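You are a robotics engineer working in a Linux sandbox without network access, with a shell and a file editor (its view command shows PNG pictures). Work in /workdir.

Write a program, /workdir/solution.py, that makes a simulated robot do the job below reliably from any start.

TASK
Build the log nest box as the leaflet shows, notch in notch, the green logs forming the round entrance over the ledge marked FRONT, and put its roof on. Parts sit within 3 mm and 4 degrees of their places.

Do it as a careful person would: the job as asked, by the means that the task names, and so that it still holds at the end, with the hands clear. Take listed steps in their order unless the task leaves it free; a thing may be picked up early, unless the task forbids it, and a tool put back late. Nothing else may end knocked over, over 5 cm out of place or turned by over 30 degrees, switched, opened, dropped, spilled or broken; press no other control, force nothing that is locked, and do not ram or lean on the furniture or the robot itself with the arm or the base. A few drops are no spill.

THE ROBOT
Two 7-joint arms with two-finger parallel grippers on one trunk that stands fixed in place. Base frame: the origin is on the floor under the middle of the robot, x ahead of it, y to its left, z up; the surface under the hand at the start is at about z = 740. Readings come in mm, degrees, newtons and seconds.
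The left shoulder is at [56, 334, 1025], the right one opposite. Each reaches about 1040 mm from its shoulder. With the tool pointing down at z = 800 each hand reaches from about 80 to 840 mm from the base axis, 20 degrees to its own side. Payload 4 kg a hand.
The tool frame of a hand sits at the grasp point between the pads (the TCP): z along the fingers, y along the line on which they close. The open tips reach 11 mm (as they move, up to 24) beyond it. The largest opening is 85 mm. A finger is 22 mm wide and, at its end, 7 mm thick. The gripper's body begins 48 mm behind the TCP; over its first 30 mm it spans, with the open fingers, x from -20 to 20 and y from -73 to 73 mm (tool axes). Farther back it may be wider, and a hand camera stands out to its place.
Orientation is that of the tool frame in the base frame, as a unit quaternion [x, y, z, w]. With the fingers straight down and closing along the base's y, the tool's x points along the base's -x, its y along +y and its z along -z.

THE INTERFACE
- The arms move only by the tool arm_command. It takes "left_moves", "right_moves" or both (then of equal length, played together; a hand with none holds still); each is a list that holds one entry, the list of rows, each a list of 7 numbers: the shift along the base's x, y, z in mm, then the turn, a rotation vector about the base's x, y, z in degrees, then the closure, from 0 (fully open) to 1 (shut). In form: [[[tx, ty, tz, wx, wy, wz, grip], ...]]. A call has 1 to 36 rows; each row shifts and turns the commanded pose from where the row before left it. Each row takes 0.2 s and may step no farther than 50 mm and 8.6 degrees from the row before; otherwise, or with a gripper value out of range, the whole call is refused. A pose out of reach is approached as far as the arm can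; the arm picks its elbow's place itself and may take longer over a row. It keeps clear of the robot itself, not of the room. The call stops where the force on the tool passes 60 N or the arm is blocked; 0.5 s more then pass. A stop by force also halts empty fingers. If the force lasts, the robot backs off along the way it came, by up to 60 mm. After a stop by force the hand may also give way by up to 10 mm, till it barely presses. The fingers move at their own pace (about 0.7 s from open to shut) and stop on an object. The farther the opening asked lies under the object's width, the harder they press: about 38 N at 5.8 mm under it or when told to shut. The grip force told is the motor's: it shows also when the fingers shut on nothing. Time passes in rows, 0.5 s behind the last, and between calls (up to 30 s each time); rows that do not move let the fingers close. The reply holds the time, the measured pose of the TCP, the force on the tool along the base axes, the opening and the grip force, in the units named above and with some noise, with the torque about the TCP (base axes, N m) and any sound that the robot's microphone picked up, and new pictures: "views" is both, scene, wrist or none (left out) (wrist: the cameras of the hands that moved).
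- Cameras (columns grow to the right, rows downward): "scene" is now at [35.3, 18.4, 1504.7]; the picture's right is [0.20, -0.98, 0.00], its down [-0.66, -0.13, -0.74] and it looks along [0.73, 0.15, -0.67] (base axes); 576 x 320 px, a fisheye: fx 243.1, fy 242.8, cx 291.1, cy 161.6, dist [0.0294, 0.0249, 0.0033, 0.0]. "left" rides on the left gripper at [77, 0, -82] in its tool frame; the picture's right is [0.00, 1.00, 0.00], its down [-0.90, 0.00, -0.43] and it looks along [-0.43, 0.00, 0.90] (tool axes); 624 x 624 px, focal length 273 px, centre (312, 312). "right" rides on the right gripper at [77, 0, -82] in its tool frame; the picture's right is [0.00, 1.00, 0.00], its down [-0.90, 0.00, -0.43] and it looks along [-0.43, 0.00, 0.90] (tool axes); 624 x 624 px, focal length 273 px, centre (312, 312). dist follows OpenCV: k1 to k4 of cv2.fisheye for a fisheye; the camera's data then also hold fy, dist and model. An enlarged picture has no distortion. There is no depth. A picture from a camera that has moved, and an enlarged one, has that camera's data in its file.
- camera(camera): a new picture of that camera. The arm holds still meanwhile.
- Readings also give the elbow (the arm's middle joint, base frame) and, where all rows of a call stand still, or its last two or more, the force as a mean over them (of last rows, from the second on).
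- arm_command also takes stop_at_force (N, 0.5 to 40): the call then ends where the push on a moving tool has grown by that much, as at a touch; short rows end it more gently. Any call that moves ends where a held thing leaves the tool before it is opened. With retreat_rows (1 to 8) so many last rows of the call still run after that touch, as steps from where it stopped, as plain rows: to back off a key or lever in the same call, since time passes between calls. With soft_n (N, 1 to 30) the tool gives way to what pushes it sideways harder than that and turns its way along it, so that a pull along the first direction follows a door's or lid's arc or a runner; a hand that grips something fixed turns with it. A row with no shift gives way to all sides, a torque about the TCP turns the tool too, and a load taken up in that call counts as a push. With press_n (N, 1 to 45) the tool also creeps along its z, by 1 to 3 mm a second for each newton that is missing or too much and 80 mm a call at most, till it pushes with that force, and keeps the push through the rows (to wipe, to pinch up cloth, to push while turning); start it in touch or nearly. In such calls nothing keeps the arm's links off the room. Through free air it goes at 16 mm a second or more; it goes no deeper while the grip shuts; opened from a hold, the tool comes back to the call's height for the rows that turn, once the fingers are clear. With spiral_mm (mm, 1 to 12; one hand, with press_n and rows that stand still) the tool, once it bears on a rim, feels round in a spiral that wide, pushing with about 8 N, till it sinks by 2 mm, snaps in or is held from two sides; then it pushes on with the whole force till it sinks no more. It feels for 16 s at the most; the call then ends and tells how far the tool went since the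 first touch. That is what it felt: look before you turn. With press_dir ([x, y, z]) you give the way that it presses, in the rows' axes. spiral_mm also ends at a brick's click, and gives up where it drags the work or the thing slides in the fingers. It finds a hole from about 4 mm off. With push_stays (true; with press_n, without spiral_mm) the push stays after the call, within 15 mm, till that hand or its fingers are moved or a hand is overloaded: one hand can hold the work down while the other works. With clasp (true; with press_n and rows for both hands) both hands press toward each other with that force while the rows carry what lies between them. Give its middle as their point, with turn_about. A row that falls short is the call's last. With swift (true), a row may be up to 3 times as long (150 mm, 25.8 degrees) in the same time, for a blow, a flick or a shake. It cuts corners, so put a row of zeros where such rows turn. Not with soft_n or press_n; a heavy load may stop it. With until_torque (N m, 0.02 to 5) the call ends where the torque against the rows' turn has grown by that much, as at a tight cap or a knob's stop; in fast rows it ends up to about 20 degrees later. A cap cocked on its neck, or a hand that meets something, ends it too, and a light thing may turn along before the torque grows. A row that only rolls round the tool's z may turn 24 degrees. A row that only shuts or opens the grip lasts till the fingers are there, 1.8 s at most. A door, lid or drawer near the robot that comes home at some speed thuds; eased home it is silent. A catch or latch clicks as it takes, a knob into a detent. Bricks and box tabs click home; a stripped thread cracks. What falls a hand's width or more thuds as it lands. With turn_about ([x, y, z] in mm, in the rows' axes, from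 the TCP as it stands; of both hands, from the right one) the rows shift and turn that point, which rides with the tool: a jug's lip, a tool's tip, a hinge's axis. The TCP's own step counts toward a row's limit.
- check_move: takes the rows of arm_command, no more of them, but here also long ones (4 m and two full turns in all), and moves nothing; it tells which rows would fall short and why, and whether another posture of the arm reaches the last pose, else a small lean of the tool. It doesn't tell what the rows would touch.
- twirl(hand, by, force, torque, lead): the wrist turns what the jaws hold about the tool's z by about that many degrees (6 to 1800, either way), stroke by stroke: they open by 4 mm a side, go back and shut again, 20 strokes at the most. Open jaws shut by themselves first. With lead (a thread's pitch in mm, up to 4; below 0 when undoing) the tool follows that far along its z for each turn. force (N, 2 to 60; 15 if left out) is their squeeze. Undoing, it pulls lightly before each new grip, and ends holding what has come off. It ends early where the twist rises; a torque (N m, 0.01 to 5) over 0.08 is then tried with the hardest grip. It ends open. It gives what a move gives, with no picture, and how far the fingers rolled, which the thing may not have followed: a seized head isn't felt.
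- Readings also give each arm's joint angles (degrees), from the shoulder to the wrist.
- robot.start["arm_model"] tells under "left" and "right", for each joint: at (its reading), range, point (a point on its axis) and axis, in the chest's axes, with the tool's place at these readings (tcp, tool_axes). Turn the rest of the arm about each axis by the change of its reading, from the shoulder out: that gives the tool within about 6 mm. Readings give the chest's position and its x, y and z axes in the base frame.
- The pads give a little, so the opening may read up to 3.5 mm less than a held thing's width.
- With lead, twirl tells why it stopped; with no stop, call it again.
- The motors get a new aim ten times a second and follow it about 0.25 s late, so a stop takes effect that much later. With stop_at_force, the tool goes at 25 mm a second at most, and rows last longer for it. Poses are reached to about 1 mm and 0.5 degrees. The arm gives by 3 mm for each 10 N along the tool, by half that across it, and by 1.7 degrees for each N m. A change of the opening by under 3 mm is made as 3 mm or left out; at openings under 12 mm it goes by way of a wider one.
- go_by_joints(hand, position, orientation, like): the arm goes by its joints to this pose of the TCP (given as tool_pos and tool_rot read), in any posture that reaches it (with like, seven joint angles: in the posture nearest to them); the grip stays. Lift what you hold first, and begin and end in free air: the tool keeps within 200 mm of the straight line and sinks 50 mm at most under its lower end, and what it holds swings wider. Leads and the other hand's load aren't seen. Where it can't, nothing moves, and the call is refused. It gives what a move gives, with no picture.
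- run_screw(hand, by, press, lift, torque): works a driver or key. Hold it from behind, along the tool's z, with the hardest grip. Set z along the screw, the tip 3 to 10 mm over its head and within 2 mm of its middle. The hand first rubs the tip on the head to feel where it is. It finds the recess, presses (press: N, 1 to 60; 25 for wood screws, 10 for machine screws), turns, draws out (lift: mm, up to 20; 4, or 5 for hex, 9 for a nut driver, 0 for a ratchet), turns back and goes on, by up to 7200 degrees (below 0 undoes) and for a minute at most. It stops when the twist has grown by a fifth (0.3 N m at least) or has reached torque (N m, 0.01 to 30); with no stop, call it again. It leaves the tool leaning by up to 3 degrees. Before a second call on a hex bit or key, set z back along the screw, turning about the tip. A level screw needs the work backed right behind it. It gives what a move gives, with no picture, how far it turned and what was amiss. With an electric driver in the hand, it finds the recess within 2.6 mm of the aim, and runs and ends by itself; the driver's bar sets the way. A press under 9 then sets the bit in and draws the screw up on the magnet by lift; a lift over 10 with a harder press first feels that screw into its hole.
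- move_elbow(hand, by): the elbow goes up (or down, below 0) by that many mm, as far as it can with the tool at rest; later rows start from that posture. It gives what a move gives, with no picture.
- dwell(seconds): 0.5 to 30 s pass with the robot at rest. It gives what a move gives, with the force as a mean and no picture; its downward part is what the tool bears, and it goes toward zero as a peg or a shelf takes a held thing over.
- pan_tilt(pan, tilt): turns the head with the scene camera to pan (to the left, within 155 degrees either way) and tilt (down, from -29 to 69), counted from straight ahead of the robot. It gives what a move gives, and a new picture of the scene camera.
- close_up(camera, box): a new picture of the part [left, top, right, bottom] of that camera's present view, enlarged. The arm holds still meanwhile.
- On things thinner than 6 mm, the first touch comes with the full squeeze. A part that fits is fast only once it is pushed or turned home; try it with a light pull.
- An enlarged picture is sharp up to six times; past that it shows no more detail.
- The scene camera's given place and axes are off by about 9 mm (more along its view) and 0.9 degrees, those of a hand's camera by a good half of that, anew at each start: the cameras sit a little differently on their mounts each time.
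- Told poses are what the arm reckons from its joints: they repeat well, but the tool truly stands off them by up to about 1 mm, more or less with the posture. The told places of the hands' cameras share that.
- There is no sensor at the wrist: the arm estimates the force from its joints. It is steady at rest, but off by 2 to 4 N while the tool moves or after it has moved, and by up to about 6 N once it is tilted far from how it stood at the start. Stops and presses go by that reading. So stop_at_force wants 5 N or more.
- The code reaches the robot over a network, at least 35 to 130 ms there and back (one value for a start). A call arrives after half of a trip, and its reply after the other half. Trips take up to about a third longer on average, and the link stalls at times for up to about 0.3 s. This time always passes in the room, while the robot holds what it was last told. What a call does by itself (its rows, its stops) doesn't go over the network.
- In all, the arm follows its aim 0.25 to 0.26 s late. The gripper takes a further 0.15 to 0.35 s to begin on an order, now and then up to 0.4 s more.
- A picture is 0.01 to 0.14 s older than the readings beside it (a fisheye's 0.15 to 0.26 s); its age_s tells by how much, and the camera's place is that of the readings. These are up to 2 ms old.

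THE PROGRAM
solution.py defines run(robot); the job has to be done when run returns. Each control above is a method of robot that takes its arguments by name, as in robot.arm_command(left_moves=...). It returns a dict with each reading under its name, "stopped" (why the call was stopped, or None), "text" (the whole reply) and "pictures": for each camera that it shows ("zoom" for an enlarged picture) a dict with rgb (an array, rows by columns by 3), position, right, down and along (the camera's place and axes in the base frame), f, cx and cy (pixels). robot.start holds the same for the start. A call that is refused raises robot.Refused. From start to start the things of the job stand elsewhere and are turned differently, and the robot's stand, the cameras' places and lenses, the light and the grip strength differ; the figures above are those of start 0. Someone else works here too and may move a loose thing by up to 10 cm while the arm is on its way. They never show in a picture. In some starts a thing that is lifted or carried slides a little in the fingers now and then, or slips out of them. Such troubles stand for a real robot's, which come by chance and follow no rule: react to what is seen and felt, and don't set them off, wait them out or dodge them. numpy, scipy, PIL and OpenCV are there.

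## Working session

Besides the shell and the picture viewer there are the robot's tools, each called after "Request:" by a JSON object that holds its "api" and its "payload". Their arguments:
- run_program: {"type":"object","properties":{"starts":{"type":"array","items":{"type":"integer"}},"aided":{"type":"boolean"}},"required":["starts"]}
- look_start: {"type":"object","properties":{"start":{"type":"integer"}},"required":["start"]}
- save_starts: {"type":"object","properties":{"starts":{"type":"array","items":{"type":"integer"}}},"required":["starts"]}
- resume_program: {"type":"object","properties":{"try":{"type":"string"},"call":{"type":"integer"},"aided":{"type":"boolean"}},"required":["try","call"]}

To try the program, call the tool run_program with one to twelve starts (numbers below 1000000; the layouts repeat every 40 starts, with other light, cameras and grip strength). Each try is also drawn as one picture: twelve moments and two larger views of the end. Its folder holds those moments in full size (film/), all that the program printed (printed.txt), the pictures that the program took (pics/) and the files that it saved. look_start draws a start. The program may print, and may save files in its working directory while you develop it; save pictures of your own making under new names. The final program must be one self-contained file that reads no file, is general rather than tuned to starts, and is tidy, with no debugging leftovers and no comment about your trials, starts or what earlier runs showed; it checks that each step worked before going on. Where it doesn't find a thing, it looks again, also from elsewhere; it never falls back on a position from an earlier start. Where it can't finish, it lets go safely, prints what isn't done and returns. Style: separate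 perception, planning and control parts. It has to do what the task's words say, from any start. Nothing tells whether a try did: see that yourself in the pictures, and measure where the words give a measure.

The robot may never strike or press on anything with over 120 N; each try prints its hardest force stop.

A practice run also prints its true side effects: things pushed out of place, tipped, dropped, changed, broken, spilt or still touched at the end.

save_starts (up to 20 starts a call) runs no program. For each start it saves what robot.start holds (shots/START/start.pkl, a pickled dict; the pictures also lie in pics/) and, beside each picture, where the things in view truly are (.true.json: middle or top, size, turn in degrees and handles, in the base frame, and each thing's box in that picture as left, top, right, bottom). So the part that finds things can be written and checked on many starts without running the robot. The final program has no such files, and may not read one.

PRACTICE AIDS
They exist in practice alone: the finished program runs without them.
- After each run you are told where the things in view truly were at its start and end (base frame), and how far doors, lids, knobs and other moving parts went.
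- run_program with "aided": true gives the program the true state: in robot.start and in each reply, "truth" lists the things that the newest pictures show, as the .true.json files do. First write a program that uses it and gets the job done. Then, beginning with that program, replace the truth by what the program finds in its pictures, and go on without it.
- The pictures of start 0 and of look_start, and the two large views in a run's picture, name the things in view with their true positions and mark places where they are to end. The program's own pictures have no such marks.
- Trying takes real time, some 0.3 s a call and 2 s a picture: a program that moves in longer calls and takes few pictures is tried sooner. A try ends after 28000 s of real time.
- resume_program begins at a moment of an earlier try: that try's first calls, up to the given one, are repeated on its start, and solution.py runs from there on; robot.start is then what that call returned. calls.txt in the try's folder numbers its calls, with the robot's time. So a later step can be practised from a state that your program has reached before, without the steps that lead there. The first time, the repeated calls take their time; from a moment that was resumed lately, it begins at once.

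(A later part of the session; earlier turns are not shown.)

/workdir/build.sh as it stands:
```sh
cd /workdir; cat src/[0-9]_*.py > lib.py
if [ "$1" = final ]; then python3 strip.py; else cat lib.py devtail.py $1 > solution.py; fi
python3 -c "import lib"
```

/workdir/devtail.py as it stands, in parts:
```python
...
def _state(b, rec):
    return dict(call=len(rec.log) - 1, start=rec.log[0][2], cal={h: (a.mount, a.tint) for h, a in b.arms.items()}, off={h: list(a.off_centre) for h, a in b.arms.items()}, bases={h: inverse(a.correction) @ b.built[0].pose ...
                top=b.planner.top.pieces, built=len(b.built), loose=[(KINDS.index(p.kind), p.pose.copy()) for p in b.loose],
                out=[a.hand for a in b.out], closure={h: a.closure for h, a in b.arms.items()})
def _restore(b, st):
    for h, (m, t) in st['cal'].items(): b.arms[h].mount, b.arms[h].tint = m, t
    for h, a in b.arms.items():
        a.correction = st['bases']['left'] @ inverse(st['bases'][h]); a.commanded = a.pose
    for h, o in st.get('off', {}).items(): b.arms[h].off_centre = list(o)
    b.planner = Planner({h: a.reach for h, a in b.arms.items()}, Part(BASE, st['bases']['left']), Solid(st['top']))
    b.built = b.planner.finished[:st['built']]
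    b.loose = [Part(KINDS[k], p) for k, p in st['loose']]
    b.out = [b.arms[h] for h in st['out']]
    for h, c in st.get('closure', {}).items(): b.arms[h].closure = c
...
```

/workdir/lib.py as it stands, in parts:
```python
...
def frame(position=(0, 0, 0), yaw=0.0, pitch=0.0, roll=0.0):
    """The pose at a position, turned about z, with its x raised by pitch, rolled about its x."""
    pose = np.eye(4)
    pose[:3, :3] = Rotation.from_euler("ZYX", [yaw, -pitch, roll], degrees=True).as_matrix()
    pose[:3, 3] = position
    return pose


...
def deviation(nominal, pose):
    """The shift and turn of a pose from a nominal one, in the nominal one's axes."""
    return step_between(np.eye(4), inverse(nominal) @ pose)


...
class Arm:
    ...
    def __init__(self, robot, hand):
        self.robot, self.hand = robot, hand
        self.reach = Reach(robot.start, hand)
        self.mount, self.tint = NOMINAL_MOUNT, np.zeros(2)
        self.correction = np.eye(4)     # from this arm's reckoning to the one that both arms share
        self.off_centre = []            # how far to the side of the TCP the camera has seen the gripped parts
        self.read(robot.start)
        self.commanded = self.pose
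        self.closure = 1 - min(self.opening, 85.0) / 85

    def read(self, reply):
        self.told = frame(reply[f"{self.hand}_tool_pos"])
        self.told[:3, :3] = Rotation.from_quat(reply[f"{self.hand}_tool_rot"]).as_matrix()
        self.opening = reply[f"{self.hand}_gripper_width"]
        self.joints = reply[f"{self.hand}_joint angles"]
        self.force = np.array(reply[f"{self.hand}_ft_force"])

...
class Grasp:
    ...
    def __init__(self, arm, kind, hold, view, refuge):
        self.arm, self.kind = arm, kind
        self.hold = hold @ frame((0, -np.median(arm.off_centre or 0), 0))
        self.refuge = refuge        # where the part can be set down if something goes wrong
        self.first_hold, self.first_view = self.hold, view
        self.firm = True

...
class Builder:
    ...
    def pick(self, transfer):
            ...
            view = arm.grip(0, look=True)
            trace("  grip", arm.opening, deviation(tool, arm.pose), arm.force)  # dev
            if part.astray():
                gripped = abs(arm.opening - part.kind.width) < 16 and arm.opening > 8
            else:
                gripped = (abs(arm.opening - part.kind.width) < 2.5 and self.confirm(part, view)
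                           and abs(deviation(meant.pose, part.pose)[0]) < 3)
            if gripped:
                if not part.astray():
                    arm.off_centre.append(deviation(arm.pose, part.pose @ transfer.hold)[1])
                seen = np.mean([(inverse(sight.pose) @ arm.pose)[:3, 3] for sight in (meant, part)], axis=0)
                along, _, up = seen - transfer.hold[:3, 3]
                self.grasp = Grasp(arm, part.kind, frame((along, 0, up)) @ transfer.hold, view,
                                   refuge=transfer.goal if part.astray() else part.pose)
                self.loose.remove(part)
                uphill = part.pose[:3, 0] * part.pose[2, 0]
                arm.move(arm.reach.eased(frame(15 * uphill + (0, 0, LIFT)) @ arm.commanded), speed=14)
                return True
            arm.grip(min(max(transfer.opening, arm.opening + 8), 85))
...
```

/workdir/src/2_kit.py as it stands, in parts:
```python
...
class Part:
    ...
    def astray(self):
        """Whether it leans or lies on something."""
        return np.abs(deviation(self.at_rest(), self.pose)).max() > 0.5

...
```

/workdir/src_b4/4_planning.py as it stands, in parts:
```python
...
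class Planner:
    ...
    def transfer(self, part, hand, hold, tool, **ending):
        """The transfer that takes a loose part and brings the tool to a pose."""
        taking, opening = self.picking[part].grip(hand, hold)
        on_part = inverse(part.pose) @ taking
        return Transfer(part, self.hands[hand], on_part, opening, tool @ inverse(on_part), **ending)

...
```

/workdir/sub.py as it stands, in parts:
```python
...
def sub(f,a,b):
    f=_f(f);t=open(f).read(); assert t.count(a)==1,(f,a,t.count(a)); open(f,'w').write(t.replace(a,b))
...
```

```bash
cd /workdir && cat > e1.py <<'E'
from sub import *
sub(5,'''        self.off_centre = []            # how far to the side of the TCP the camera has seen the gripped parts
''','')
sub(5,'''        self.arm, self.kind = arm, kind
        self.hold = hold @ frame((0, -np.median(arm.off_centre or 0), 0))
''','''        self.arm, self.kind = arm, kind
        self.hold = hold            # the tool's pose in the part's frame
''')
sub(6,'''                if not part.astray():
                    arm.off_centre.append(deviation(arm.pose, part.pose @ transfer.hold)[1])
''','')
t=open('devtail.py').read()
t=t.replace(" off={h: list(a.off_centre) for h, a in b.arms.items()},","").replace("    for h, o in st.get('off', {}).items(): b.arms[h].off_centre = list(o)\n","")
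open('devtail.py','w').write(t)
E
python3 e1.py; sh build.sh; df -h /workdir | tail -1; cat src/4_planning.py
```

```text
/dev/vda        252G  9.3G   72G  12% /
# ======================================================================================
# Planning
# ======================================================================================

PITCHES = (0, 10, 20, 30, 38, 45, 52, 60)
LEANS = (0, -3, 3, -6, 6)   # of a part about its length as it is set in, to gain reach
BERTH = 14.0                # the room that travelling keeps
BEHIND = 140.0              # the hands cross the table no farther behind the box's axis than this
AWKWARD_COST = 8.0          # of a hold at a part's end or by its top
RELAY_COST = 14.0           # of setting a part down on the way and taking it anew
ROOM_ROUND_PART = Solid([box((-85, 85), (-45, 45), (-35, 35))]).surfaces(8.0)[0]


def tool_at(position, yaw=0.0, pitch=0.0):
    """The tool pointing down, its camera toward yaw and its fingers swung that way by pitch."""
    return frame(position, yaw, pitch, 180)


def tool_for_camera(position, yaw, pitch):
    """The tool's pose that puts its camera at a position."""
    return tool_at(position, yaw, pitch) @ frame((-77, 0, 82))


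class Reach:
    """How comfortably an arm gets its tool to poses, with the elbow up."""

    def __init__(self, start, hand):
        model = start["arm_model"][hand]
        shoulder, elbow, wrist = np.array(model["point"])[[1, 3, 5]]
        self.shoulder = np.array(model["point"][0]) * (1, 1, 0) + (0, 0, shoulder[2]) + start["chest position"]
        self.upper, self.fore = np.linalg.norm(elbow - shoulder), np.linalg.norm(wrist - elbow)
        self.hand = np.linalg.norm(model["tcp"] - wrist)
        self.side = np.sign(self.shoulder[1])
        self.roll_sign = -np.sign(np.dot(model["axis"][6], np.array(model["tool_axes"])[2]))

    def wrist(self, tool):
        return tool[..., :3, 3] - self.hand * tool[..., :3, 2]

    def azimuth(self, tool):
        out = self.wrist(tool) - self.shoulder
        return np.degrees(np.arctan2(out[..., 1], out[..., 0]))

    def posture(self, tool):
        """The reach to spare, the wrist's downward bend and the hand's roll."""
        out = self.wrist(tool) - self.shoulder
        span, level = np.linalg.norm(out, axis=-1), np.linalg.norm(out[..., :2], axis=-1)
        corner = np.arccos(np.clip((self.fore ** 2 + span ** 2 - self.upper ** 2) / (2 * self.fore * span), -1, 1))
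        dip = np.arctan2(tool[..., 2, 2], (tool[..., :2, 2] * out[..., :2]).sum(axis=-1) / level)
        roll = wrap(np.degrees(np.arctan2(tool[..., 1, 0], tool[..., 0, 0])) - self.azimuth(tool))
        return self.upper + self.fore - span, np.degrees(np.arctan2(out[..., 2], level) - corner - dip), roll

    def strain(self, tool):
        """0 for an easy pose, more near full stretch or a straight wrist, infinite out of reach."""
        spare, bend, roll = self.posture(tool)
        strain = ((45 - spare).clip(0) / 14) ** 2 + ((28 - bend).clip(0) / 8) ** 2 + (roll / 150) ** 2
        return np.where((9 < spare) & (spare < 405) & (10 < bend) & (bend < 112) & (abs(roll) < 135), strain, np.inf)

    def eased(self, tool):
        """The pose, drawn in where it is too far and pitched less where the wrist would be straight."""
        for _ in range(30):
            spare, bend, _ = self.posture(tool)
            if spare < 8:
                inward = (self.shoulder - self.wrist(tool)) * (1, 1, 0)
                tool = frame(4 * inward / np.linalg.norm(inward)) @ tool
            elif (bend < 10 or spare > 405) and tool[2, 0] > 0:
                tool = tool @ frame(pitch=3)
            else:
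                break
        return tool

    def angles(self, tool):
        """The tool's yaw, counted on as the wrist's range allows, and its pitch and roll."""
        yaw, pitch, roll = Rotation.from_matrix(tool[:3, :3]).as_euler("ZYX", degrees=True)
        return np.array([self.azimuth(tool) + wrap(yaw - self.azimuth(tool)), -pitch, roll % 360])


class Skyline:
    """How high the table and some parts rise, mm by mm, with the parts grown by a margin."""

    def __init__(self, parts, margin):
        pieces = [apply(part.pose, piece) for part in parts for piece in part.kind.bulk.pieces]
        corners = np.concatenate(pieces)[:, :2]
        self.origin = np.floor(corners.min(axis=0) - margin - 3)
        self.heights = np.full(np.int32(corners.max(axis=0) + margin + 4 - self.origin), TABLE_Z + margin)
        for piece in pieces:
            low = np.int32(piece[:, :2].min(axis=0) - margin - self.origin)
            high = np.int32(piece[:, :2].max(axis=0) + margin + 2 - self.origin)
            window = slice(low[0], high[0]), slice(low[1], high[1])
            cells = np.moveaxis(np.mgrid[window], 0, -1) + self.origin
            outline, faces = ConvexHull(piece[:, :2]).equations, ConvexHull(piece).equations
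            faces = faces[faces[:, 2] > 0.02]
            top = ((margin - faces[:, 3] - cells @ faces[:, :2].T) / faces[:, 2]).min(axis=-1)
            inside = (cells @ outline[:, :2].T + outline[:, 2]).max(axis=-1) <= margin
            self.heights[window] = np.maximum(self.heights[window], top.clip(max=piece[:, 2].max() + margin) * inside)

    def headroom(self, poses, points):
        """How far the points could sink from each pose; below 0, how far they have to rise."""
        if poses.ndim > 2:
            return np.array([self.headroom(pose, points) for pose in poses])
        return self.clearances(poses, points).min()

    def clearances(self, pose, points):
        """How high above the skyline a pose puts each point."""
        points = apply(pose, points)
        cells = np.rint(points[:, :2] - self.origin).astype(int).clip(0, np.array(self.heights.shape) - 1)
        return points[:, 2] - self.heights[cells[:, 0], cells[:, 1]]


def covered(part, others):
    """Whether a part reaches under another, so that it can't be lifted."""
    near = [other for other in others if distance(other.pose, part.pose) < 220]
    return bool(near) and Skyline(near, -3.0).headroom(part.pose, part.kind.skin) < -20


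def hovering(tool, points, skyline):
    """The pose straight above the given one at which the points just clear the skyline."""
    return raised(tool, max(-skyline.headroom(tool, points), 0))


def route(reach, start, goal, points, skyline, back_limit, floor=TABLE_Z):
    """Poses from start to goal along which the points clear the skyline and the floor."""
    def line(a, b):
        ends = [np.concatenate([tool[:3, 3], reach.angles(tool)]) for tool in (a, b)]
        span = np.abs(ends[1] - ends[0])
        count = int(max(np.linalg.norm(span[:2]) / 12, span[3:].max() / 4)) + 2
        return [frame(point[:3], *point[3:]) for point in np.linspace(*ends, count)]

    def in_front(tool):
        return frame((min(back_limit - apply(tool, points)[:, 0].max(), 0), 0, 0)) @ tool

    crossing = line(start, goal)
    if len(crossing) > 4:
        crossing = [in_front(tool) for tool in line(in_front(start), in_front(goal))]
    poses = np.array(line(start, crossing[0]) + crossing + line(crossing[-1], goal))
    for _ in range(2):
        lowest = apply(poses, points)[..., 2].min(axis=1)
        heights = poses[:, 2, 3] + np.maximum(-skyline.headroom(poses, points), floor - lowest).clip(0)
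        heights = np.minimum(np.maximum.accumulate(heights), np.maximum.accumulate(heights[::-1])[::-1])
        gone = np.cumsum(np.linalg.norm(np.diff(poses[:, :2, 3], axis=0, prepend=poses[:1, :2, 3]), axis=1))
        poses[:, 2, 3] = (heights - 0.8 * np.abs(gone - gone[:, None])).max(axis=1)
        poses = np.array([reach.eased(tool) for tool in poses])
    return [*poses, goal]


def viewing_poses(reach, point, height, back_limit, count=5):
    """Tool poses at a height that see a point from ways as unlike each other as the arm can take."""
    poses = []
    for yaw, pitch in itertools.product(range(-160, 161, 20), (0, 15, 30, 45)):
        pose = tool_for_camera(point, yaw, pitch)
        sight = pose[:3, :3] @ (-0.23, 0, 0.97)
        pose = frame(sight * (height - pose[2, 3]) / sight[2]) @ pose
        if reach.strain(pose) < 2.5 and max(apply(pose, HAND_FITTINGS[0])[:, 0]) < back_limit:
            poses.append(pose)
    chosen = sorted(poses, key=lambda pose: abs(heading(pose)))[:1]
    while len(chosen) < min(count, len(poses)):
        chosen.append(max(poses, key=lambda pose: min(np.linalg.norm(step_between(pose, other)[3:])
                                                      for other in chosen)))
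    return sorted(chosen, key=heading)


def stereo_poses(reach, pose):
    """A pose and two beside it, for telling depth."""
    inward = np.sign(reach.shoulder - reach.wrist(pose))
    return [pose, frame((0, 28 * inward[1], 0)) @ pose, frame((-28, 0, 0)) @ pose]


def survey_poses(reach, round_=0):
    """Tool poses that look over an arm's side of the table; each round looks from other places."""
    shift, yaw = ((0, 0), (-45, -25), (55, 25))[round_ % 3]
    places = ((580, 460), (750, 400), (750, 190), (580, 260), (580, 50))
    return [tool_for_camera((x - abs(shift), reach.side * (y + shift), TABLE_Z + 360), reach.side * yaw, 15)
            for x, y in places]


@functools.cache
def holds(kind):
    """The tool's poses on a part, in the part's frame, and how awkward each is."""
    plain = [(offset, kind.tip_z, pitch, (offset / 30) ** 2) for offset in kind.offsets for pitch in PITCHES]
    awkward = [(*place, pitch, AWKWARD_COST) for place in kind.awkward for pitch in PITCHES[:6:2]]
    to_tcp = frame((0, 0, 10 - finger_reach(kind.width)))
    poses, costs = [], []
    for yaw, (offset, tip_z, pitch, cost) in itertools.product((0,) if kind.two_way else (0, 180), plain + awkward):
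        z = tip_z + 10 * np.cos(np.radians(pitch)) + 11 * np.sin(np.radians(pitch))
        poses.append(frame(yaw=yaw) @ tool_at((offset, 0, z), 0, pitch) @ to_tcp)
        costs.append(((pitch - 15) / 28) ** 2 + cost)
    return np.array(poses), np.array(costs)


def cheapest(costs):
    return np.unravel_index(costs.argmin(), costs.shape)


def resembling(tools, tool):
    return (np.linalg.norm(tools[..., :3, 3] - tool[:3, 3], axis=-1) < 8) & (tools[..., :3, 2] @ tool[:3, 2] > 0.98)


class Access:
    """What it costs each hand, with each hold, to take a part from a pose or to leave it there."""

    def __init__(self, reaches, kind, pose, skylines, leans=(0,)):
        self.tools = stances(kind, pose, leans)[:, None] @ holds(kind)[0]
        above = raised(self.tools, kind.drop_in + BERTH + 2)
        strain = np.array([np.maximum(reach.strain(self.tools), reach.strain(above)) for reach in reaches])
        self.openings = np.zeros(self.tools.shape[:2])
        for opening in kind.openings:
            untried = np.isfinite(strain).any(axis=0) & (self.openings == 0)
            clear = [skyline.headroom(self.tools[untried], hand_skin(opening)) >= 0 for skyline in skylines]
            self.openings[untried] = opening * np.all(clear, axis=0)
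        tightness = np.where(self.openings > 0, ((kind.openings[0] - self.openings) / 5) ** 2, np.inf)
        self.by_stance = strain + tightness + (np.resize(leans, (len(self.tools), 1)) / 2.2) ** 2
        self.costs = self.full_costs = self.by_stance.min(axis=1) + holds(kind)[1] / 2

    def rule_out(self, tools):
        """Bars the holds that would bring the tool to these poses, and no others."""
        barred = np.any([resembling(self.tools, tool).any(axis=0) for tool in tools], axis=0)
        self.costs = np.where(barred, np.inf, self.full_costs)

    def grip(self, hand, hold):
        """The tool's pose and the opening that suit a hand and a hold best."""
        stance = self.by_stance[hand, :, hold].argmin()
        return self.tools[stance, hold], self.openings[stance, hold]


class Handover:
    """What it costs each hand, with each hold, to pass a part to the other, which takes it a quarter turn round.

    The part lies along x at the meeting place, and each hand slants to its own side.
    """

    def __init__(self, reaches, kind, turns, places):
        def strain(reach, tools):
            slanted = (reach.side * tools[:, 1, 2] < -0.3) & (tools[:, 2, 2] < -0.3) & (tools[:, 0, 0] > 0)
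            return np.where(slanted, reach.strain(tools), np.inf)

        def stations(tools):
            return apply(tools, [(0, 0, 14), (0, 0, -70)])[..., 0]

        gives = holds(kind)[0]
        self.costs, self.ways = np.full((2, len(gives)), np.inf), {}
        for (turned, relative), giver, place, yaw, roll in itertools.product(turns, (0, 1), places, (0, 180), (-45, 45)):
            meeting = frame(place, yaw, 0, roll)
            for stance in stances(turned, relative):
                takes, awkwardness = stance @ holds(turned)[0], holds(turned)[1]
                apart = stations(gives)[:, None] - stations(takes)
                clear = (apart * np.sign(apart[..., :1]) >= (38, 60)).all(axis=-1)
                giving = strain(reaches[giver], meeting @ gives) + holds(kind)[1] / 2
                taking = strain(reaches[1 - giver], meeting @ takes) + awkwardness / 2
                costs = np.where(clear, giving[:, None] + taking, np.inf) + (place[2] - TABLE_Z) / 25 + abs(place[1]) / 150
                for hold in np.flatnonzero(costs.min(axis=1) < self.costs[giver]):
                    self.costs[giver, hold] = costs[hold].min()
                    self.ways[giver, hold] = meeting, Part(turned, meeting @ stance), costs[hold].argmin()


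@dataclass
class Transfer:
    """One pick and place: of a part, by a hand, to a slot, to the other hand or else to a spot on the table."""
    part: Part
    hand: str
    hold: np.ndarray                    # the tool's pose in the part's frame
    opening: float
    goal: np.ndarray                    # the part's pose at the end
    slot: Slot | None = None
    onward: "Transfer | None" = None    # the other hand's share


@dataclass
class Push:
    """A shove with the shut fingertips that gets a part out of a tight place."""
    part: Part
    hand: str
    start: np.ndarray                   # the tool's poses
    end: np.ndarray
    goal: np.ndarray                    # the part's likely pose at the end


def contacts(part):
    """Points on a part's ends and sides, each with the level direction of a push there."""
    ends, sides, _ = zip(part.kind.shape.low, part.kind.shape.high)
    places = [((x, 0, 0), (-np.sign(x), 0, 0)) for x in ends]
    places += [((x, y, 0), (0, -np.sign(y), 0)) for x in (-74, -35, 0, 35, 74) for y in sides]
    for point, inward in places:
        way = part.pose[:3, :3] @ inward * (1, 1, 0)
        if np.linalg.norm(way) > 0.5:
            yield apply(part.pose, point), way / np.linalg.norm(way)


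def pushed(pose, point, way, length):
    """Where a bar slides when a point of it is pushed some length along a way."""
    lever, gyration = np.cross(point - pose[:3, 3], way)[2], 48.0
    share = length / (gyration ** 2 + lever ** 2)
    return shifted(pose, (*way * share * gyration ** 2, 0, 0, np.degrees(share * lever)))


def pushing_tools(tip, way):
    """Tool poses, leaning every way, that have the shut fingertips at about a point."""
    leans = [(0, 0)] + list(itertools.product(range(0, 360, 30), (20, 35, 50)))
    ahead = np.degrees(np.arctan2(way[1], way[0]))
    return np.array([frame(tip + (0, 0, rise), ahead + side, lean) @ tool_at((0, 0, finger_reach(0)), spin - side)
                     for (side, lean), spin, rise in itertools.product(leans, range(0, 360, 45), (-4, 3))])


class Planner:
    """Chooses which part goes where next, and how."""

    def __init__(self, reaches, base, top):
        self.hands, self.reaches = list(reaches), list(reaches.values())
        self.base, self.top, self.slots = base, top, leaflet()
        self.back = base.pose[0, 3] + BEHIND + 45       # parts are kept this side of the leaflet
        self.finished = [base] + [Part(slot.kind, base.pose @ slot.pose) for slot in self.slots]
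        self.after_step = {slot.step: Skyline(self.finished[:index + 2], 5.0)
                           for index, slot in enumerate(self.slots[:-1])}
        self.after_step[self.slots[-1].step] = self.after_step[self.slots[-2].step]
        self.placing = {}
        for count, slot in enumerate(self.slots, 2):
            skyline = Skyline(self.finished[:count], 1.0)
            self.placing[slot] = Access(self.reaches, slot.kind, base.pose @ slot.pose, [skyline], LEANS)
            self.placing[slot].full_costs[:, holds(slot.kind)[1] >= AWKWARD_COST] = np.inf
        self.loose, self.built, self.picking = [], [], {}
        self.fruitless = []     # tool poses at which a grip, a push or a setting in came to nothing

    def next_step(self, loose, built):
        """The next transfer or push: strays are laid on the table, fallen parts stood up, and then slots filled."""
        self.loose, self.built = loose, built
        present = Skyline(built + loose, 1.0)
        self.picking = {part: Access(self.reaches, part.kind, part.pose, [present]) for part in loose}
        for access in [*self.picking.values(), *self.placing.values()]:
            access.rule_out(self.fruitless)
        for part, access in self.picking.items():
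            if covered(part, built + self.others(part)):
                access.costs += np.inf
        for part in sorted(filter(Part.astray, loose), key=lambda part: -part.pose[2, 3]):
            if step := self.relay(part, 0) or self.freeing(part):
                return step
        slots = self.slots[len(built) - 1:]
        needed, there = Counter(slot.kind for slot in slots), Counter(part.kind for part in loose)
        for part in loose:
            if there[part.kind] > needed[part.kind] and not part.astray():
                turns = [turn for turn in part.kind.turns if (needed - there)[turn[0]]] or part.kind.turns
                if step := self.turning(part, turns) or self.freeing(part):
                    return step
        return self.building(slots)

    def transfer(self, part, hand, hold, tool, **ending):
        """The transfer that takes a loose part and brings the tool to a pose."""
        taking, opening = self.picking[part].grip(hand, hold)
        on_part = inverse(part.pose) @ taking
        return Transfer(part, self.hands[hand], on_part, opening, tool @ inverse(on_part), **ending)

    def placement(self, part, placing, slot=None):
        costs = self.picking[part].costs + placing.costs
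        if np.isinf(costs).all():
            return None
        return self.transfer(part, *cheapest(costs), placing.grip(*cheapest(costs))[0], slot=slot)

    def building(self, slots):
        """A transfer toward filling the first slot, unless a part has to be got out of the growing box's way."""
        @functools.cache
        def later(part, step):
            if step > 2 and distance(part.pose, self.base.pose) > 340:
                return later(part, 2)
            return Access(self.reaches, part.kind, part.pose, [self.after_step[step]])

        costs = np.full((len(self.loose), len(slots)), 1e4)
        for (i, part), (j, slot) in itertools.product(enumerate(self.loose), enumerate(slots)):
            if part.kind is slot.kind and not part.astray():
                picks, places = (later(part, slot.step) if j else self.picking[part]).costs, self.placing[slot].costs
                relayed = RELAY_COST + places.min() + min(picks.min(), RELAY_COST if j else 1e3)
                crowding = np.exp(-distance(part.pose, self.base.pose) / 300)
                costs[i, j] = min((picks + places).min(), relayed, 1e3) + 0.1 * j * crowding
        pairs = {slots[j]: self.loose[i] for i, j in zip(*linear_sum_assignment(costs)) if costs[i, j] < 1e4}
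        for slot, part in pairs.items():
            if slot is not slots[0] and later(part, slots[0].step).costs.min() >= AWKWARD_COST:
                if rescue := self.relay(part, self.placing[slot].costs):
                    return rescue
        if slots[0] not in pairs:
            return None
        part, placing = pairs[slots[0]], self.placing[slots[0]]
        picks = self.picking[part].costs
        if (picks + placing.costs).min() >= RELAY_COST + picks.min() + placing.costs.min():
            if relay := self.relay(part, placing.costs):
                return relay
        return self.placement(part, placing, slots[0]) or self.freeing(part)

    def turning(self, part, turns):
        """A transfer toward giving a part a quarter turn about its length, from hand to hand."""
        handover = Handover(self.reaches, part.kind, turns, self.meeting_places(part))
        costs = self.picking[part].costs + handover.costs
        if np.isinf(costs).all():
            return self.relay(part, handover.costs)
        giver, hold = cheapest(costs)
        meeting, turned, taking = handover.ways[giver, hold]
        arriving = np.full((2, len(holds(turned.kind)[0])), np.inf)
        arriving[1 - giver, taking] = 0
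        spot = self.best_spot(turned, arriving, 0, part)
        if spot is None:
            return None
        on_part = holds(turned.kind)[0][taking]
        onward = Transfer(turned, self.hands[1 - giver], on_part, min(turned.kind.width + 26, 85),
                          spot.grip(1 - giver, taking)[0] @ inverse(on_part))
        return self.transfer(part, giver, hold, meeting @ holds(part.kind)[0][hold], onward=onward)

    def meeting_places(self, part):
        """Points at which two slanted hands could meet, each as low as the other parts allow."""
        tools = [frame(roll=-45 * reach.side) @ tool_at((x, 0, 20), 0, pitch)
                 for reach in self.reaches for x, pitch in ((-40, 38), (0, 15), (50, 0))]
        room = np.concatenate([apply(tool, hand_skin(50)) for tool in tools] + [ROOM_ROUND_PART])
        places = np.array([frame((self.base.pose[0, 3] + x, y, TABLE_Z))
                           for x in (-120, -70, -20, 30) for y in range(-360, 361, 45)])
        heights = -Skyline(self.built + self.others(part), 1.5 * BERTH).headroom(places, room)
        return places[:, :3, 3] + np.outer(heights, (0, 0, 1))

    def freeing(self, part):
        """A step toward getting the fingers at a part: a neighbour is taken away, or else the part is pushed."""
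        def gap(other):
            return other.kind.bulk.distance(apply(inverse(other.pose) @ part.pose, part.kind.skin)).min()

        if np.isinf(self.picking[part].costs).all():
            for other in sorted(self.others(part), key=gap):
                if gap(other) < other.kind.elbow_room and (relay := self.relay(other, 0)):
                    return relay
        return self.pushing(part)

    def pushing(self, part):
        """The push that leaves a part easiest to take, without driving it into the box or out of bounds."""
        def hindrance(pose):
            crowding = np.exp(-nearby.query(apply(pose, skin)[:, :2])[0] / 25).mean()
            grip = Access(self.reaches, part.kind, pose, [roomy]).costs.min()
            return crowding + 2 * max(jam(filled, pose), 0) + min(grip / 40, 0.6)

        def jam(skyline, pose):
            return (skyline.clearances(pose, skin) < -2).mean() - (skyline.clearances(part.pose, skin) < -2).mean()

        def trespass(pose):
            return max(self.beyond_bounds(part.kind, pose) + 20, 0)

        around, skin = self.built + self.others(part), part.kind.skin
        nearby = KDTree(np.concatenate([apply(other.pose, other.kind.skin)[:, :2] for other in around]))
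        fixed, own = Skyline(self.built, -2.0), Skyline([part], 2.0)
        filled, kept_off, roomy = (Skyline(around, margin) for margin in (-2.0, 2.0, 4.0))
        height = part.pose[2, 3] - part.at_rest()[2, 3]
        options = []
        for point, way in contacts(part):
            tools = pushing_tools(point - 18 * way, way)
            usable = [own.headroom(tools, hand_skin(0)) >= 0, tools[:, 0, 3] < self.back]
            usable += [~resembling(tools, tool) for tool in self.fruitless]
            tools, strain = tools[np.all(usable, axis=0)], 0.0
            for travel in range(0, 121, 10):
                moved, pose = frame(way * travel) @ tools, pushed(part.pose, point, way, max(travel - 10, 0))
                fallen = frame(way * height * travel / 120) @ pose
                strain = np.maximum(strain, [reach.strain(moved) for reach in self.reaches])
                clear = np.isfinite(strain).any(axis=0)
                clear[clear] = kept_off.headroom(moved[clear], hand_skin(0)) >= 0
                tools, moved, strain = tools[clear], moved[clear], strain[:, clear]
                if (not clear.any() or jam(fixed, pose) > 0.01 or abs(step_between(part.pose, pose)[5]) > 40
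                        or trespass(fallen) > trespass(part.pose) + 10):
                    break
                if travel > 20:
                    effort = strain / 60 + np.arccos(-tools[:, 2, 2]) / 20 + (tools[:, 2, 3] - point[2]) / 1000
                    hand, index = cheapest(effort)
                    cost = hindrance(pose) + trespass(fallen) / 100 + travel * (1 + height / 20) / 1500 + effort.min()
                    options.append((cost, Push(part, self.hands[hand], tools[index], moved[index], pose)))
        return min(options, key=lambda pair: pair[0], default=(0, None))[1]

    def beyond_bounds(self, kind, poses):
        """How far a part at each pose would stand over the table's edge or too far behind the box."""
        corners = apply(poses, kind.bulk.pieces[0])
        return np.maximum(self.top.distance(corners), corners[..., 0] - self.back).max(axis=-1)

    def others(self, part):
        return [other for other in self.loose if other is not part]

    def relay(self, part, onward):
        """A transfer to a free spot from which the part can go on at the onward costs, if there is one."""
        spot = self.best_spot(part, self.picking[part].costs, onward, part)
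        return spot and self.placement(part, spot)

    def best_spot(self, part, arriving, onward, leaving):
        """The access to the free spot that is cheapest to come to and to go on from, once a loose part has left."""
        def cost(access):
            return (arriving + access.costs).min() + (access.costs + onward).min()

        def rough_cost(spot):
            return cost(Access(self.reaches, part.kind, spot, [])) + distance(spot, part.pose) / 300

        if np.isinf(arriving).all():
            return None
        others = self.others(leaving)
        skylines = [Skyline(self.finished[:-1] + others, 3.0)]
        spots = sorted(self.free_spots(part.kind, others), key=rough_cost)[:40]
        best = min((Access(self.reaches, part.kind, spot, skylines) for spot in spots), key=cost, default=None)
        return best if best and np.isfinite(cost(best)) else None

    def free_spots(self, kind, others):
        """Poses on the table at which a part would have room all round, even beside the finished box."""
        skyline = Skyline(self.finished + others, kind.elbow_room)
        grid = itertools.product(np.arange(-240, BEHIND, 30), np.arange(-570, 571, 30),
                                 range(-90, 90 if kind.two_way else 270, 30))
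        spots = np.array([resting(kind, *apply(self.base.pose, (x, y, 0))[:2], yaw) for x, y, yaw in grid])
        spots = spots[self.beyond_bounds(kind, spots) < -40]
        return list(spots[skyline.headroom(spots, kind.skin) > -kind.elbow_room - 0.5])
```

Request:
{"api": "run_program", "payload": {"starts": [7,126,127,128,129,130,131,132], "aided": true}}

```text
start 7: the program ran to its end; ended at 565 s after 213 calls; force stops 0; side effects: none; picture: runs/026_start7/film.png
truly, at the start (base frame, mm): wall log middle [574.0, 53.0, 756.0], turned -5.0 degrees; wall log middle [576.0, 122.0, 756.0], turned 0.0 degrees; wall log middle [582.0, 171.0, 756.0], turned -2.0 degrees; wall log middle [599.0, 225.0, 756.0], turned 0.0 degrees; wall log middle [585.0, 263.0, 756.0], turned -1.0 degrees; wall log middle [662.0, 366.0, 756.0], turned 5.0 degrees; wall log middle [790.0, 35.0, 756.0], turned 3.0 degrees; wall log middle [771.0, 100.0, 756.0], turned 5.0 degrees; entrance log middle [695.0, -225.0, 756.0], turned 5.0 degrees; wall log middle [779.0, 172.0, 756.0], turned 1.0 degrees; wall log middle [791.0, 221.0, 756.0], turned -1.0 degrees; wall log middle [780.0, 263.0, 756.0], turned 1.0 degrees; entrance log middle [595.0, -281.0, 756.0], turned -6.0 degrees; wall log middle [729.0, 317.0, 756.0], turned 4.0 degrees; wall log middle [596.0, -361.0, 756.0], turned 10.0 degrees; wall log middle [585.0, -411.0, 756.0], turned 0.0 degrees
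truly, at the end (base frame, mm): wall log middle [716.0, -159.0, 789.0], turned 0.0 degrees; wall log middle [715.0, -159.0, 821.0], turned 0.0 degrees; wall log middle [773.0, -101.0, 805.0], turned 90.0 degrees; wall log middle [773.0, -101.0, 837.0], turned 90.0 degrees; wall log middle [773.0, -101.0, 870.0], turned 90.0 degrees; wall log middle [773.0, -101.0, 772.0], turned 90.0 degrees; wall log middle [658.0, -101.0, 772.0], turned -90.0 degrees; entrance log middle [657.0, -101.0, 837.0], turned -90.0 degrees; wall log middle [658.0, -100.0, 805.0], turned -90.0 degrees; wall log middle [715.0, -43.0, 886.0], turned 0.0 degrees; entrance log middle [657.0, -101.0, 870.0], turned 90.0 degrees; wall log middle [715.0, -159.0, 854.0], turned 0.0 degrees; wall log middle [715.0, -159.0, 886.0], turned 0.0 degrees; gable middle [657.0, -101.0, 922.0], turned 90.0 degrees; nest box roof middle [716.0, -101.0, 940.0], turned -90.0 degrees

start 126: the program ran to its end; ended at 582 s after 220 calls; force stops 0; side effects: none; picture: runs/026_start126/film.png
truly, at the start (base frame, mm): wall log middle [540.0, 131.0, 756.0], turned 4.0 degrees; wall log middle [516.0, 212.0, 756.0], turned 4.0 degrees; wall log middle [535.0, 259.0, 756.0], turned -1.0 degrees; wall log middle [522.0, 303.0, 756.0], turned 5.0 degrees; wall log middle [512.0, 367.0, 756.0], turned -5.0 degrees; wall log middle [547.0, 466.0, 756.0], turned -1.0 degrees; wall log middle [750.0, 120.0, 756.0], turned 2.0 degrees; wall log middle [704.0, 194.0, 756.0], turned 4.0 degrees; entrance log middle [554.0, -116.0, 756.0], turned -1.0 degrees; wall log middle [733.0, 257.0, 756.0], turned 9.0 degrees; wall log middle [713.0, 318.0, 756.0], turned -1.0 degrees; wall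 log middle [746.0, 370.0, 756.0], turned 1.0 degrees; entrance log middle [524.0, -204.0, 756.0], turned 1.0 degrees; wall log middle [831.0, 435.0, 756.0], turned 10.0 degrees; wall log middle [514.0, -258.0, 756.0], turned -2.0 degrees; wall log middle [535.0, -311.0, 756.0], turned 0.0 degrees
truly, at the end (base frame, mm): wall log middle [607.0, 0.0, 772.0], turned -90.0 degrees; wall log middle [665.0, -58.0, 789.0], turned 0.0 degrees; wall log middle [665.0, 58.0, 854.0], turned 0.0 degrees; wall log middle [666.0, 58.0, 886.0], turned 0.0 degrees; wall log middle [666.0, 58.0, 789.0], turned 0.0 degrees; entrance log middle [607.0, 0.0, 837.0], turned 90.0 degrees; wall log middle [608.0, 0.0, 805.0], turned -90.0 degrees; wall log middle [666.0, 57.0, 821.0], turned 0.0 degrees; wall log middle [666.0, -58.0, 821.0], turned 0.0 degrees; entrance log middle [608.0, 0.0, 870.0], turned -90.0 degrees; wall log middle [665.0, -58.0, 854.0], turned 0.0 degrees; wall log middle [666.0, -58.0, 886.0], turned 0.0 degrees; gable middle [724.0, 1.0, 922.0], turned -90.0 degrees; gable middle [608.0, 0.0, 922.0], turned 90.0 degrees; nest box roof middle [666.0, 0.0, 940.0], turned -89.0 degrees

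start 127: the program ran to its end; ended at 611 s after 227 calls; force stops 0; side effects: none; picture: runs/026_start127/film.png
truly, at the start (base frame, mm): wall log middle [574.0, 54.0, 756.0], turned -5.0 degrees; wall log middle [576.0, 122.0, 756.0], turned 0.0 degrees; wall log middle [581.0, 171.0, 756.0], turned -2.0 degrees; wall log middle [599.0, 225.0, 756.0], turned 0.0 degrees; wall log middle [585.0, 263.0, 756.0], turned -1.0 degrees; wall log middle [662.0, 366.0, 756.0], turned 5.0 degrees; wall log middle [790.0, 35.0, 756.0], turned 3.0 degrees; wall log middle [770.0, 100.0, 756.0], turned 5.0 degrees; entrance log middle [695.0, -225.0, 756.0], turned 5.0 degrees; wall log middle [779.0, 173.0, 756.0], turned 1.0 degrees; wall log middle [791.0, 222.0, 756.0], turned -1.0 degrees; wall log middle [780.0, 263.0, 756.0], turned 1.0 degrees; entrance log middle [595.0, -281.0, 756.0], turned -6.0 degrees; wall log middle [729.0, 318.0, 756.0], turned 4.0 degrees; wall log middle [596.0, -360.0, 756.0], turned 10.0 degrees; wall log middle [585.0, -411.0, 756.0], turned 0.0 degrees
truly, at the end (base frame, mm): wall log middle [715.0, -158.0, 789.0], turned 0.0 degrees; wall log middle [716.0, -158.0, 821.0], turned 0.0 degrees; wall log middle [773.0, -100.0, 805.0], turned 90.0 degrees; wall log middle [774.0, -100.0, 837.0], turned 90.0 degrees; wall log middle [773.0, -100.0, 870.0], turned 90.0 degrees; wall log middle [774.0, -100.0, 772.0], turned 90.0 degrees; wall log middle [658.0, -100.0, 772.0], turned -90.0 degrees; entrance log middle [657.0, -100.0, 837.0], turned -90.0 degrees; wall log middle [657.0, -100.0, 805.0], turned -90.0 degrees; wall log middle [715.0, -42.0, 886.0], turned 0.0 degrees; entrance log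 middle [657.0, -100.0, 870.0], turned 90.0 degrees; wall log middle [715.0, -159.0, 854.0], turned 0.0 degrees; wall log middle [715.0, -158.0, 886.0], turned 0.0 degrees; gable middle [657.0, -99.0, 922.0], turned 90.0 degrees; nest box roof middle [715.0, -100.0, 940.0], turned -91.0 degrees

start 128: the program ran to its end; ended at 567 s after 212 calls; force stops 0; side effects: none; picture: runs/026_start128/film.png
truly, at the start (base frame, mm): wall log middle [542.0, 125.0, 756.0], turned 5.0 degrees; wall log middle [539.0, 194.0, 756.0], turned -16.0 degrees; wall log middle [525.0, 267.0, 756.0], turned 0.0 degrees; wall log middle [517.0, 319.0, 756.0], turned -4.0 degrees; wall log middle [518.0, 377.0, 756.0], turned -1.0 degrees; wall log middle [545.0, 443.0, 756.0], turned 16.0 degrees; wall log middle [724.0, 124.0, 756.0], turned 5.0 degrees; wall log middle [721.0, 195.0, 756.0], turned -11.0 degrees; entrance log middle [520.0, -140.0, 756.0], turned 6.0 degrees; wall log middle [715.0, 267.0, 756.0], turned 1.0 degrees; wall log middle [724.0, 314.0, 756.0], turned -4.0 degrees; wall log middle [714.0, 358.0, 756.0], turned -2.0 degrees; entrance log middle [525.0, -214.0, 756.0], turned 10.0 degrees; wall log middle [748.0, 419.0, 756.0], turned -3.0 degrees; wall log middle [508.0, -271.0, 756.0], turned -1.0 degrees; wall log middle [535.0, -311.0, 756.0], turned 0.0 degrees
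truly, at the end (base frame, mm): wall log middle [607.0, -1.0, 772.0], turned -90.0 degrees; wall log middle [607.0, 0.0, 805.0], turned -90.0 degrees; wall log middle [665.0, 58.0, 821.0], turned 0.0 degrees; wall log middle [665.0, 57.0, 854.0], turned 0.0 degrees; wall log middle [665.0, 58.0, 789.0], turned 0.0 degrees; entrance log middle [607.0, 0.0, 837.0], turned 90.0 degrees; wall log middle [665.0, -58.0, 789.0], turned 0.0 degrees; wall log middle [664.0, -58.0, 854.0], turned 0.0 degrees; wall log middle [665.0, 58.0, 886.0], turned 0.0 degrees; entrance log middle [607.0, 0.0, 870.0], turned -90.0 degrees; wall log middle [665.0, -58.0, 821.0], turned 0.0 degrees; wall log middle [665.0, -58.0, 886.0], turned 0.0 degrees; gable middle [607.0, 0.0, 922.0], turned 90.0 degrees; gable middle [723.0, 1.0, 922.0], turned -90.0 degrees; nest box roof middle [665.0, 0.0, 940.0], turned -90.0 degrees

start 129: the program ran to its end; ended at 536 s after 201 calls; force stops 0; side effects: none; picture: runs/026_start129/film.png
truly, at the start (base frame, mm): wall log middle [546.0, 160.0, 756.0], turned 4.0 degrees; wall log middle [535.0, 207.0, 756.0], turned 0.0 degrees; wall log middle [551.0, 256.0, 756.0], turned 7.0 degrees; wall log middle [535.0, 311.0, 756.0], turned 0.0 degrees; wall log middle [537.0, 369.0, 756.0], turned -1.0 degrees; wall log middle [545.0, 462.0, 756.0], turned -4.0 degrees; wall log middle [762.0, 140.0, 756.0], turned 1.0 degrees; wall log middle [783.0, 190.0, 756.0], turned -3.0 degrees; entrance log middle [511.0, -163.0, 756.0], turned 3.0 degrees; wall log middle [813.0, 264.0, 756.0], turned -180.0 degrees; wall log middle [735.0, 306.0, 756.0], turned -2.0 degrees; wall log middle [747.0, 353.0, 756.0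], turned -2.0 degrees; entrance log middle [535.0, -207.0, 756.0], turned -1.0 degrees; wall log middle [727.0, 433.0, 756.0], turned -15.0 degrees; wall log middle [528.0, -266.0, 756.0], turned 6.0 degrees; wall log middle [510.0, -316.0, 756.0], turned 1.0 degrees
truly, at the end (base frame, mm): wall log middle [724.0, -1.0, 772.0], turned 90.0 degrees; wall log middle [724.0, -1.0, 805.0], turned 90.0 degrees; wall log middle [723.0, -1.0, 837.0], turned 90.0 degrees; wall log middle [608.0, -1.0, 805.0], turned -90.0 degrees; wall log middle [666.0, 57.0, 821.0], turned 0.0 degrees; wall log middle [666.0, 57.0, 854.0], turned 0.0 degrees; wall log middle [608.0, 0.0, 772.0], turned -90.0 degrees; wall log middle [665.0, 57.0, 789.0], turned 0.0 degrees; entrance log middle [607.0, -1.0, 837.0], turned -90.0 degrees; wall log middle [666.0, -58.0, 886.0], turned 180.0 degrees; wall log middle [666.0, 58.0, 886.0], turned 0.0 degrees; entrance log middle [608.0, -1.0, 870.0], turned -90.0 degrees; wall log middle [724.0, -1.0, 870.0], turned -90.0 degrees; gable middle [608.0, 0.0, 922.0], turned 90.0 degrees; nest box roof middle [666.0, 0.0, 940.0], turned -90.0 degrees

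start 130: the program ran to its end; ended at 542 s after 203 calls; force stops 0; side effects: none; picture: runs/026_start130/film.png
truly, at the start (base frame, mm): wall log middle [546.0, 96.0, 756.0], turned -9.0 degrees; wall log middle [519.0, 159.0, 756.0], turned -6.0 degrees; wall log middle [519.0, 211.0, 756.0], turned 5.0 degrees; wall log middle [521.0, 273.0, 756.0], turned -1.0 degrees; wall log middle [540.0, 318.0, 756.0], turned -4.0 degrees; wall log middle [559.0, 410.0, 756.0], turned -6.0 degrees; wall log middle [762.0, 97.0, 756.0], turned 3.0 degrees; wall log middle [756.0, 169.0, 756.0], turned -2.0 degrees; entrance log middle [518.0, -172.0, 756.0], turned 8.0 degrees; wall log middle [714.0, 223.0, 756.0], turned -1.0 degrees; wall log middle [707.0, 268.0, 756.0], turned -2.0 degrees; wall log middle [730.0, 313.0, 756.0], turned 1.0 degrees; entrance log middle [528.0, -256.0, 756.0], turned -2.0 degrees; wall log middle [778.0, 391.0, 756.0], turned -4.0 degrees; wall log middle [533.0, -306.0, 756.0], turned 4.0 degrees; wall log middle [587.0, -364.0, 756.0], turned -5.0 degrees
truly, at the end (base frame, mm): wall log middle [608.0, -50.0, 805.0], turned -90.0 degrees; wall log middle [666.0, 8.0, 886.0], turned 0.0 degrees; wall log middle [666.0, -108.0, 789.0], turned 0.0 degrees; wall log middle [608.0, -50.0, 772.0], turned -90.0 degrees; entrance log middle [608.0, -50.0, 837.0], turned -90.0 degrees; wall log middle [666.0, 8.0, 789.0], turned 0.0 degrees; wall log middle [666.0, 8.0, 854.0], turned 0.0 degrees; entrance log middle [608.0, -50.0, 870.0], turned -90.0 degrees; wall log middle [666.0, -108.0, 886.0], turned 0.0 degrees; wall log middle [666.0, -108.0, 821.0], turned 0.0 degrees; wall log middle [666.0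, -108.0, 854.0], turned 0.0 degrees; gable middle [724.0, -49.0, 922.0], turned 90.0 degrees; gable middle [608.0, -50.0, 922.0], turned 90.0 degrees; nest box roof middle [666.0, -49.0, 940.0], turned -90.0 degrees

start 131: the program ran to its end; ended at 577 s after 221 calls; force stops 0; side effects: none; picture: runs/026_start131/film.png
truly, at the start (base frame, mm): wall log middle [530.0, 237.0, 756.0], turned 13.0 degrees; wall log middle [547.0, 298.0, 756.0], turned 1.0 degrees; wall log middle [531.0, 343.0, 756.0], turned 1.0 degrees; wall log middle [531.0, 405.0, 756.0], turned 6.0 degrees; wall log middle [544.0, 459.0, 756.0], turned -1.0 degrees; wall log middle [537.0, 557.0, 756.0], turned 31.0 degrees; wall log middle [758.0, 240.0, 756.0], turned 4.0 degrees; wall log middle [791.0, 319.0, 756.0], turned 3.0 degrees; entrance log middle [511.0, -36.0, 756.0], turned -10.0 degrees; wall log middle [723.0, 365.0, 756.0], turned -2.0 degrees; wall log middle [824.0, 417.0, 756.0], turned -4.0 degrees; wall log middle [746.0, 469.0, 756.0], turned 5.0 degrees; entrance log middle [536.0, -121.0, 756.0], turned 1.0 degrees; wall log middle [736.0, 534.0, 756.0], turned 9.0 degrees; wall log middle [548.0, -167.0, 756.0], turned 4.0 degrees; wall log middle [526.0, -236.0, 756.0], turned 11.0 degrees
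truly, at the end (base frame, mm): wall log middle [608.0, 100.0, 772.0], turned 90.0 degrees; wall log middle [666.0, 158.0, 789.0], turned 0.0 degrees; wall log middle [666.0, 42.0, 789.0], turned 0.0 degrees; wall log middle [666.0, 42.0, 821.0], turned 0.0 degrees; wall log middle [666.0, 158.0, 854.0], turned 0.0 degrees; wall log middle [666.0, 158.0, 886.0], turned 0.0 degrees; entrance log middle [608.0, 100.0, 837.0], turned 90.0 degrees; wall log middle [666.0, 158.0, 821.0], turned 0.0 degrees; wall log middle [666.0, 42.0, 854.0], turned 0.0 degrees; entrance log middle [608.0, 100.0, 870.0], turned -90.0 degrees; wall log middle [608.0, 100.0, 805.0], turned 90.0 degrees; wall log middle [665.0, 42.0, 886.0], turned 0.0 degrees; gable middle [723.0, 101.0, 922.0], turned -90.0 degrees; gable middle [607.0, 100.0, 922.0], turned -90.0 degrees; nest box roof middle [666.0, 100.0, 940.0], turned -89.0 degrees

start 132: the program ran to its end; ended at 909 s after 348 calls; force stops 0; side effects: none; picture: runs/026_start132/film.png
truly, at the start (base frame, mm): wall log middle [570.0, 116.0, 756.0], turned -1.0 degrees; wall log middle [514.0, 181.0, 756.0], turned 0.0 degrees; wall log middle [520.0, 235.0, 756.0], turned -7.0 degrees; wall log middle [518.0, 287.0, 756.0], turned -1.0 degrees; wall log middle [521.0, 342.0, 756.0], turned -1.0 degrees; wall log middle [583.0, 476.0, 756.0], turned 6.0 degrees; wall log middle [755.0, 121.0, 756.0], turned 1.0 degrees; wall log middle [730.0, 192.0, 756.0], turned -2.0 degrees; entrance log middle [570.0, -140.0, 756.0], turned 6.0 degrees; wall log middle [735.0, 259.0, 756.0], turned -1.0 degrees; wall log middle [740.0, 309.0, 756.0], turned 5.0 degrees; wall log middle [757.0, 374.0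, 756.0], turned 2.0 degrees; entrance log middle [578.0, -200.0, 756.0], turned -2.0 degrees; wall log middle [766.0, 415.0, 756.0], turned 2.0 degrees; wall log middle [570.0, -264.0, 756.0], turned 8.0 degrees; wall log middle [537.0, -312.0, 756.0], turned 0.0 degrees
truly, at the end (base frame, mm): wall log middle [666.0, 58.0, 854.0], turned 0.0 degrees; wall log middle [723.0, 0.0, 805.0], turned 90.0 degrees; wall log middle [724.0, 0.0, 837.0], turned 90.0 degrees; wall log middle [724.0, 0.0, 870.0], turned 90.0 degrees; wall log middle [607.0, 0.0, 805.0], turned -90.0 degrees; wall log middle [665.0, 58.0, 821.0], turned 0.0 degrees; wall log middle [723.0, 0.0, 772.0], turned 90.0 degrees; wall log middle [607.0, 0.0, 772.0], turned -90.0 degrees; entrance log middle [608.0, 0.0, 837.0], turned 90.0 degrees; wall log middle [666.0, 58.0, 789.0], turned 0.0 degrees; wall log middle [665.0, 58.0, 886.0], turned 0.0 degrees; entrance log middle [608.0, 0.0, 870.0], turned 90.0 degrees; wall log middle [666.0, -58.0, 886.0], turned 0.0 degrees; gable middle [608.0, 0.0, 922.0], turned -90.0 degrees; nest box roof middle [666.0, 0.0, 940.0], turned -90.0 degrees
```

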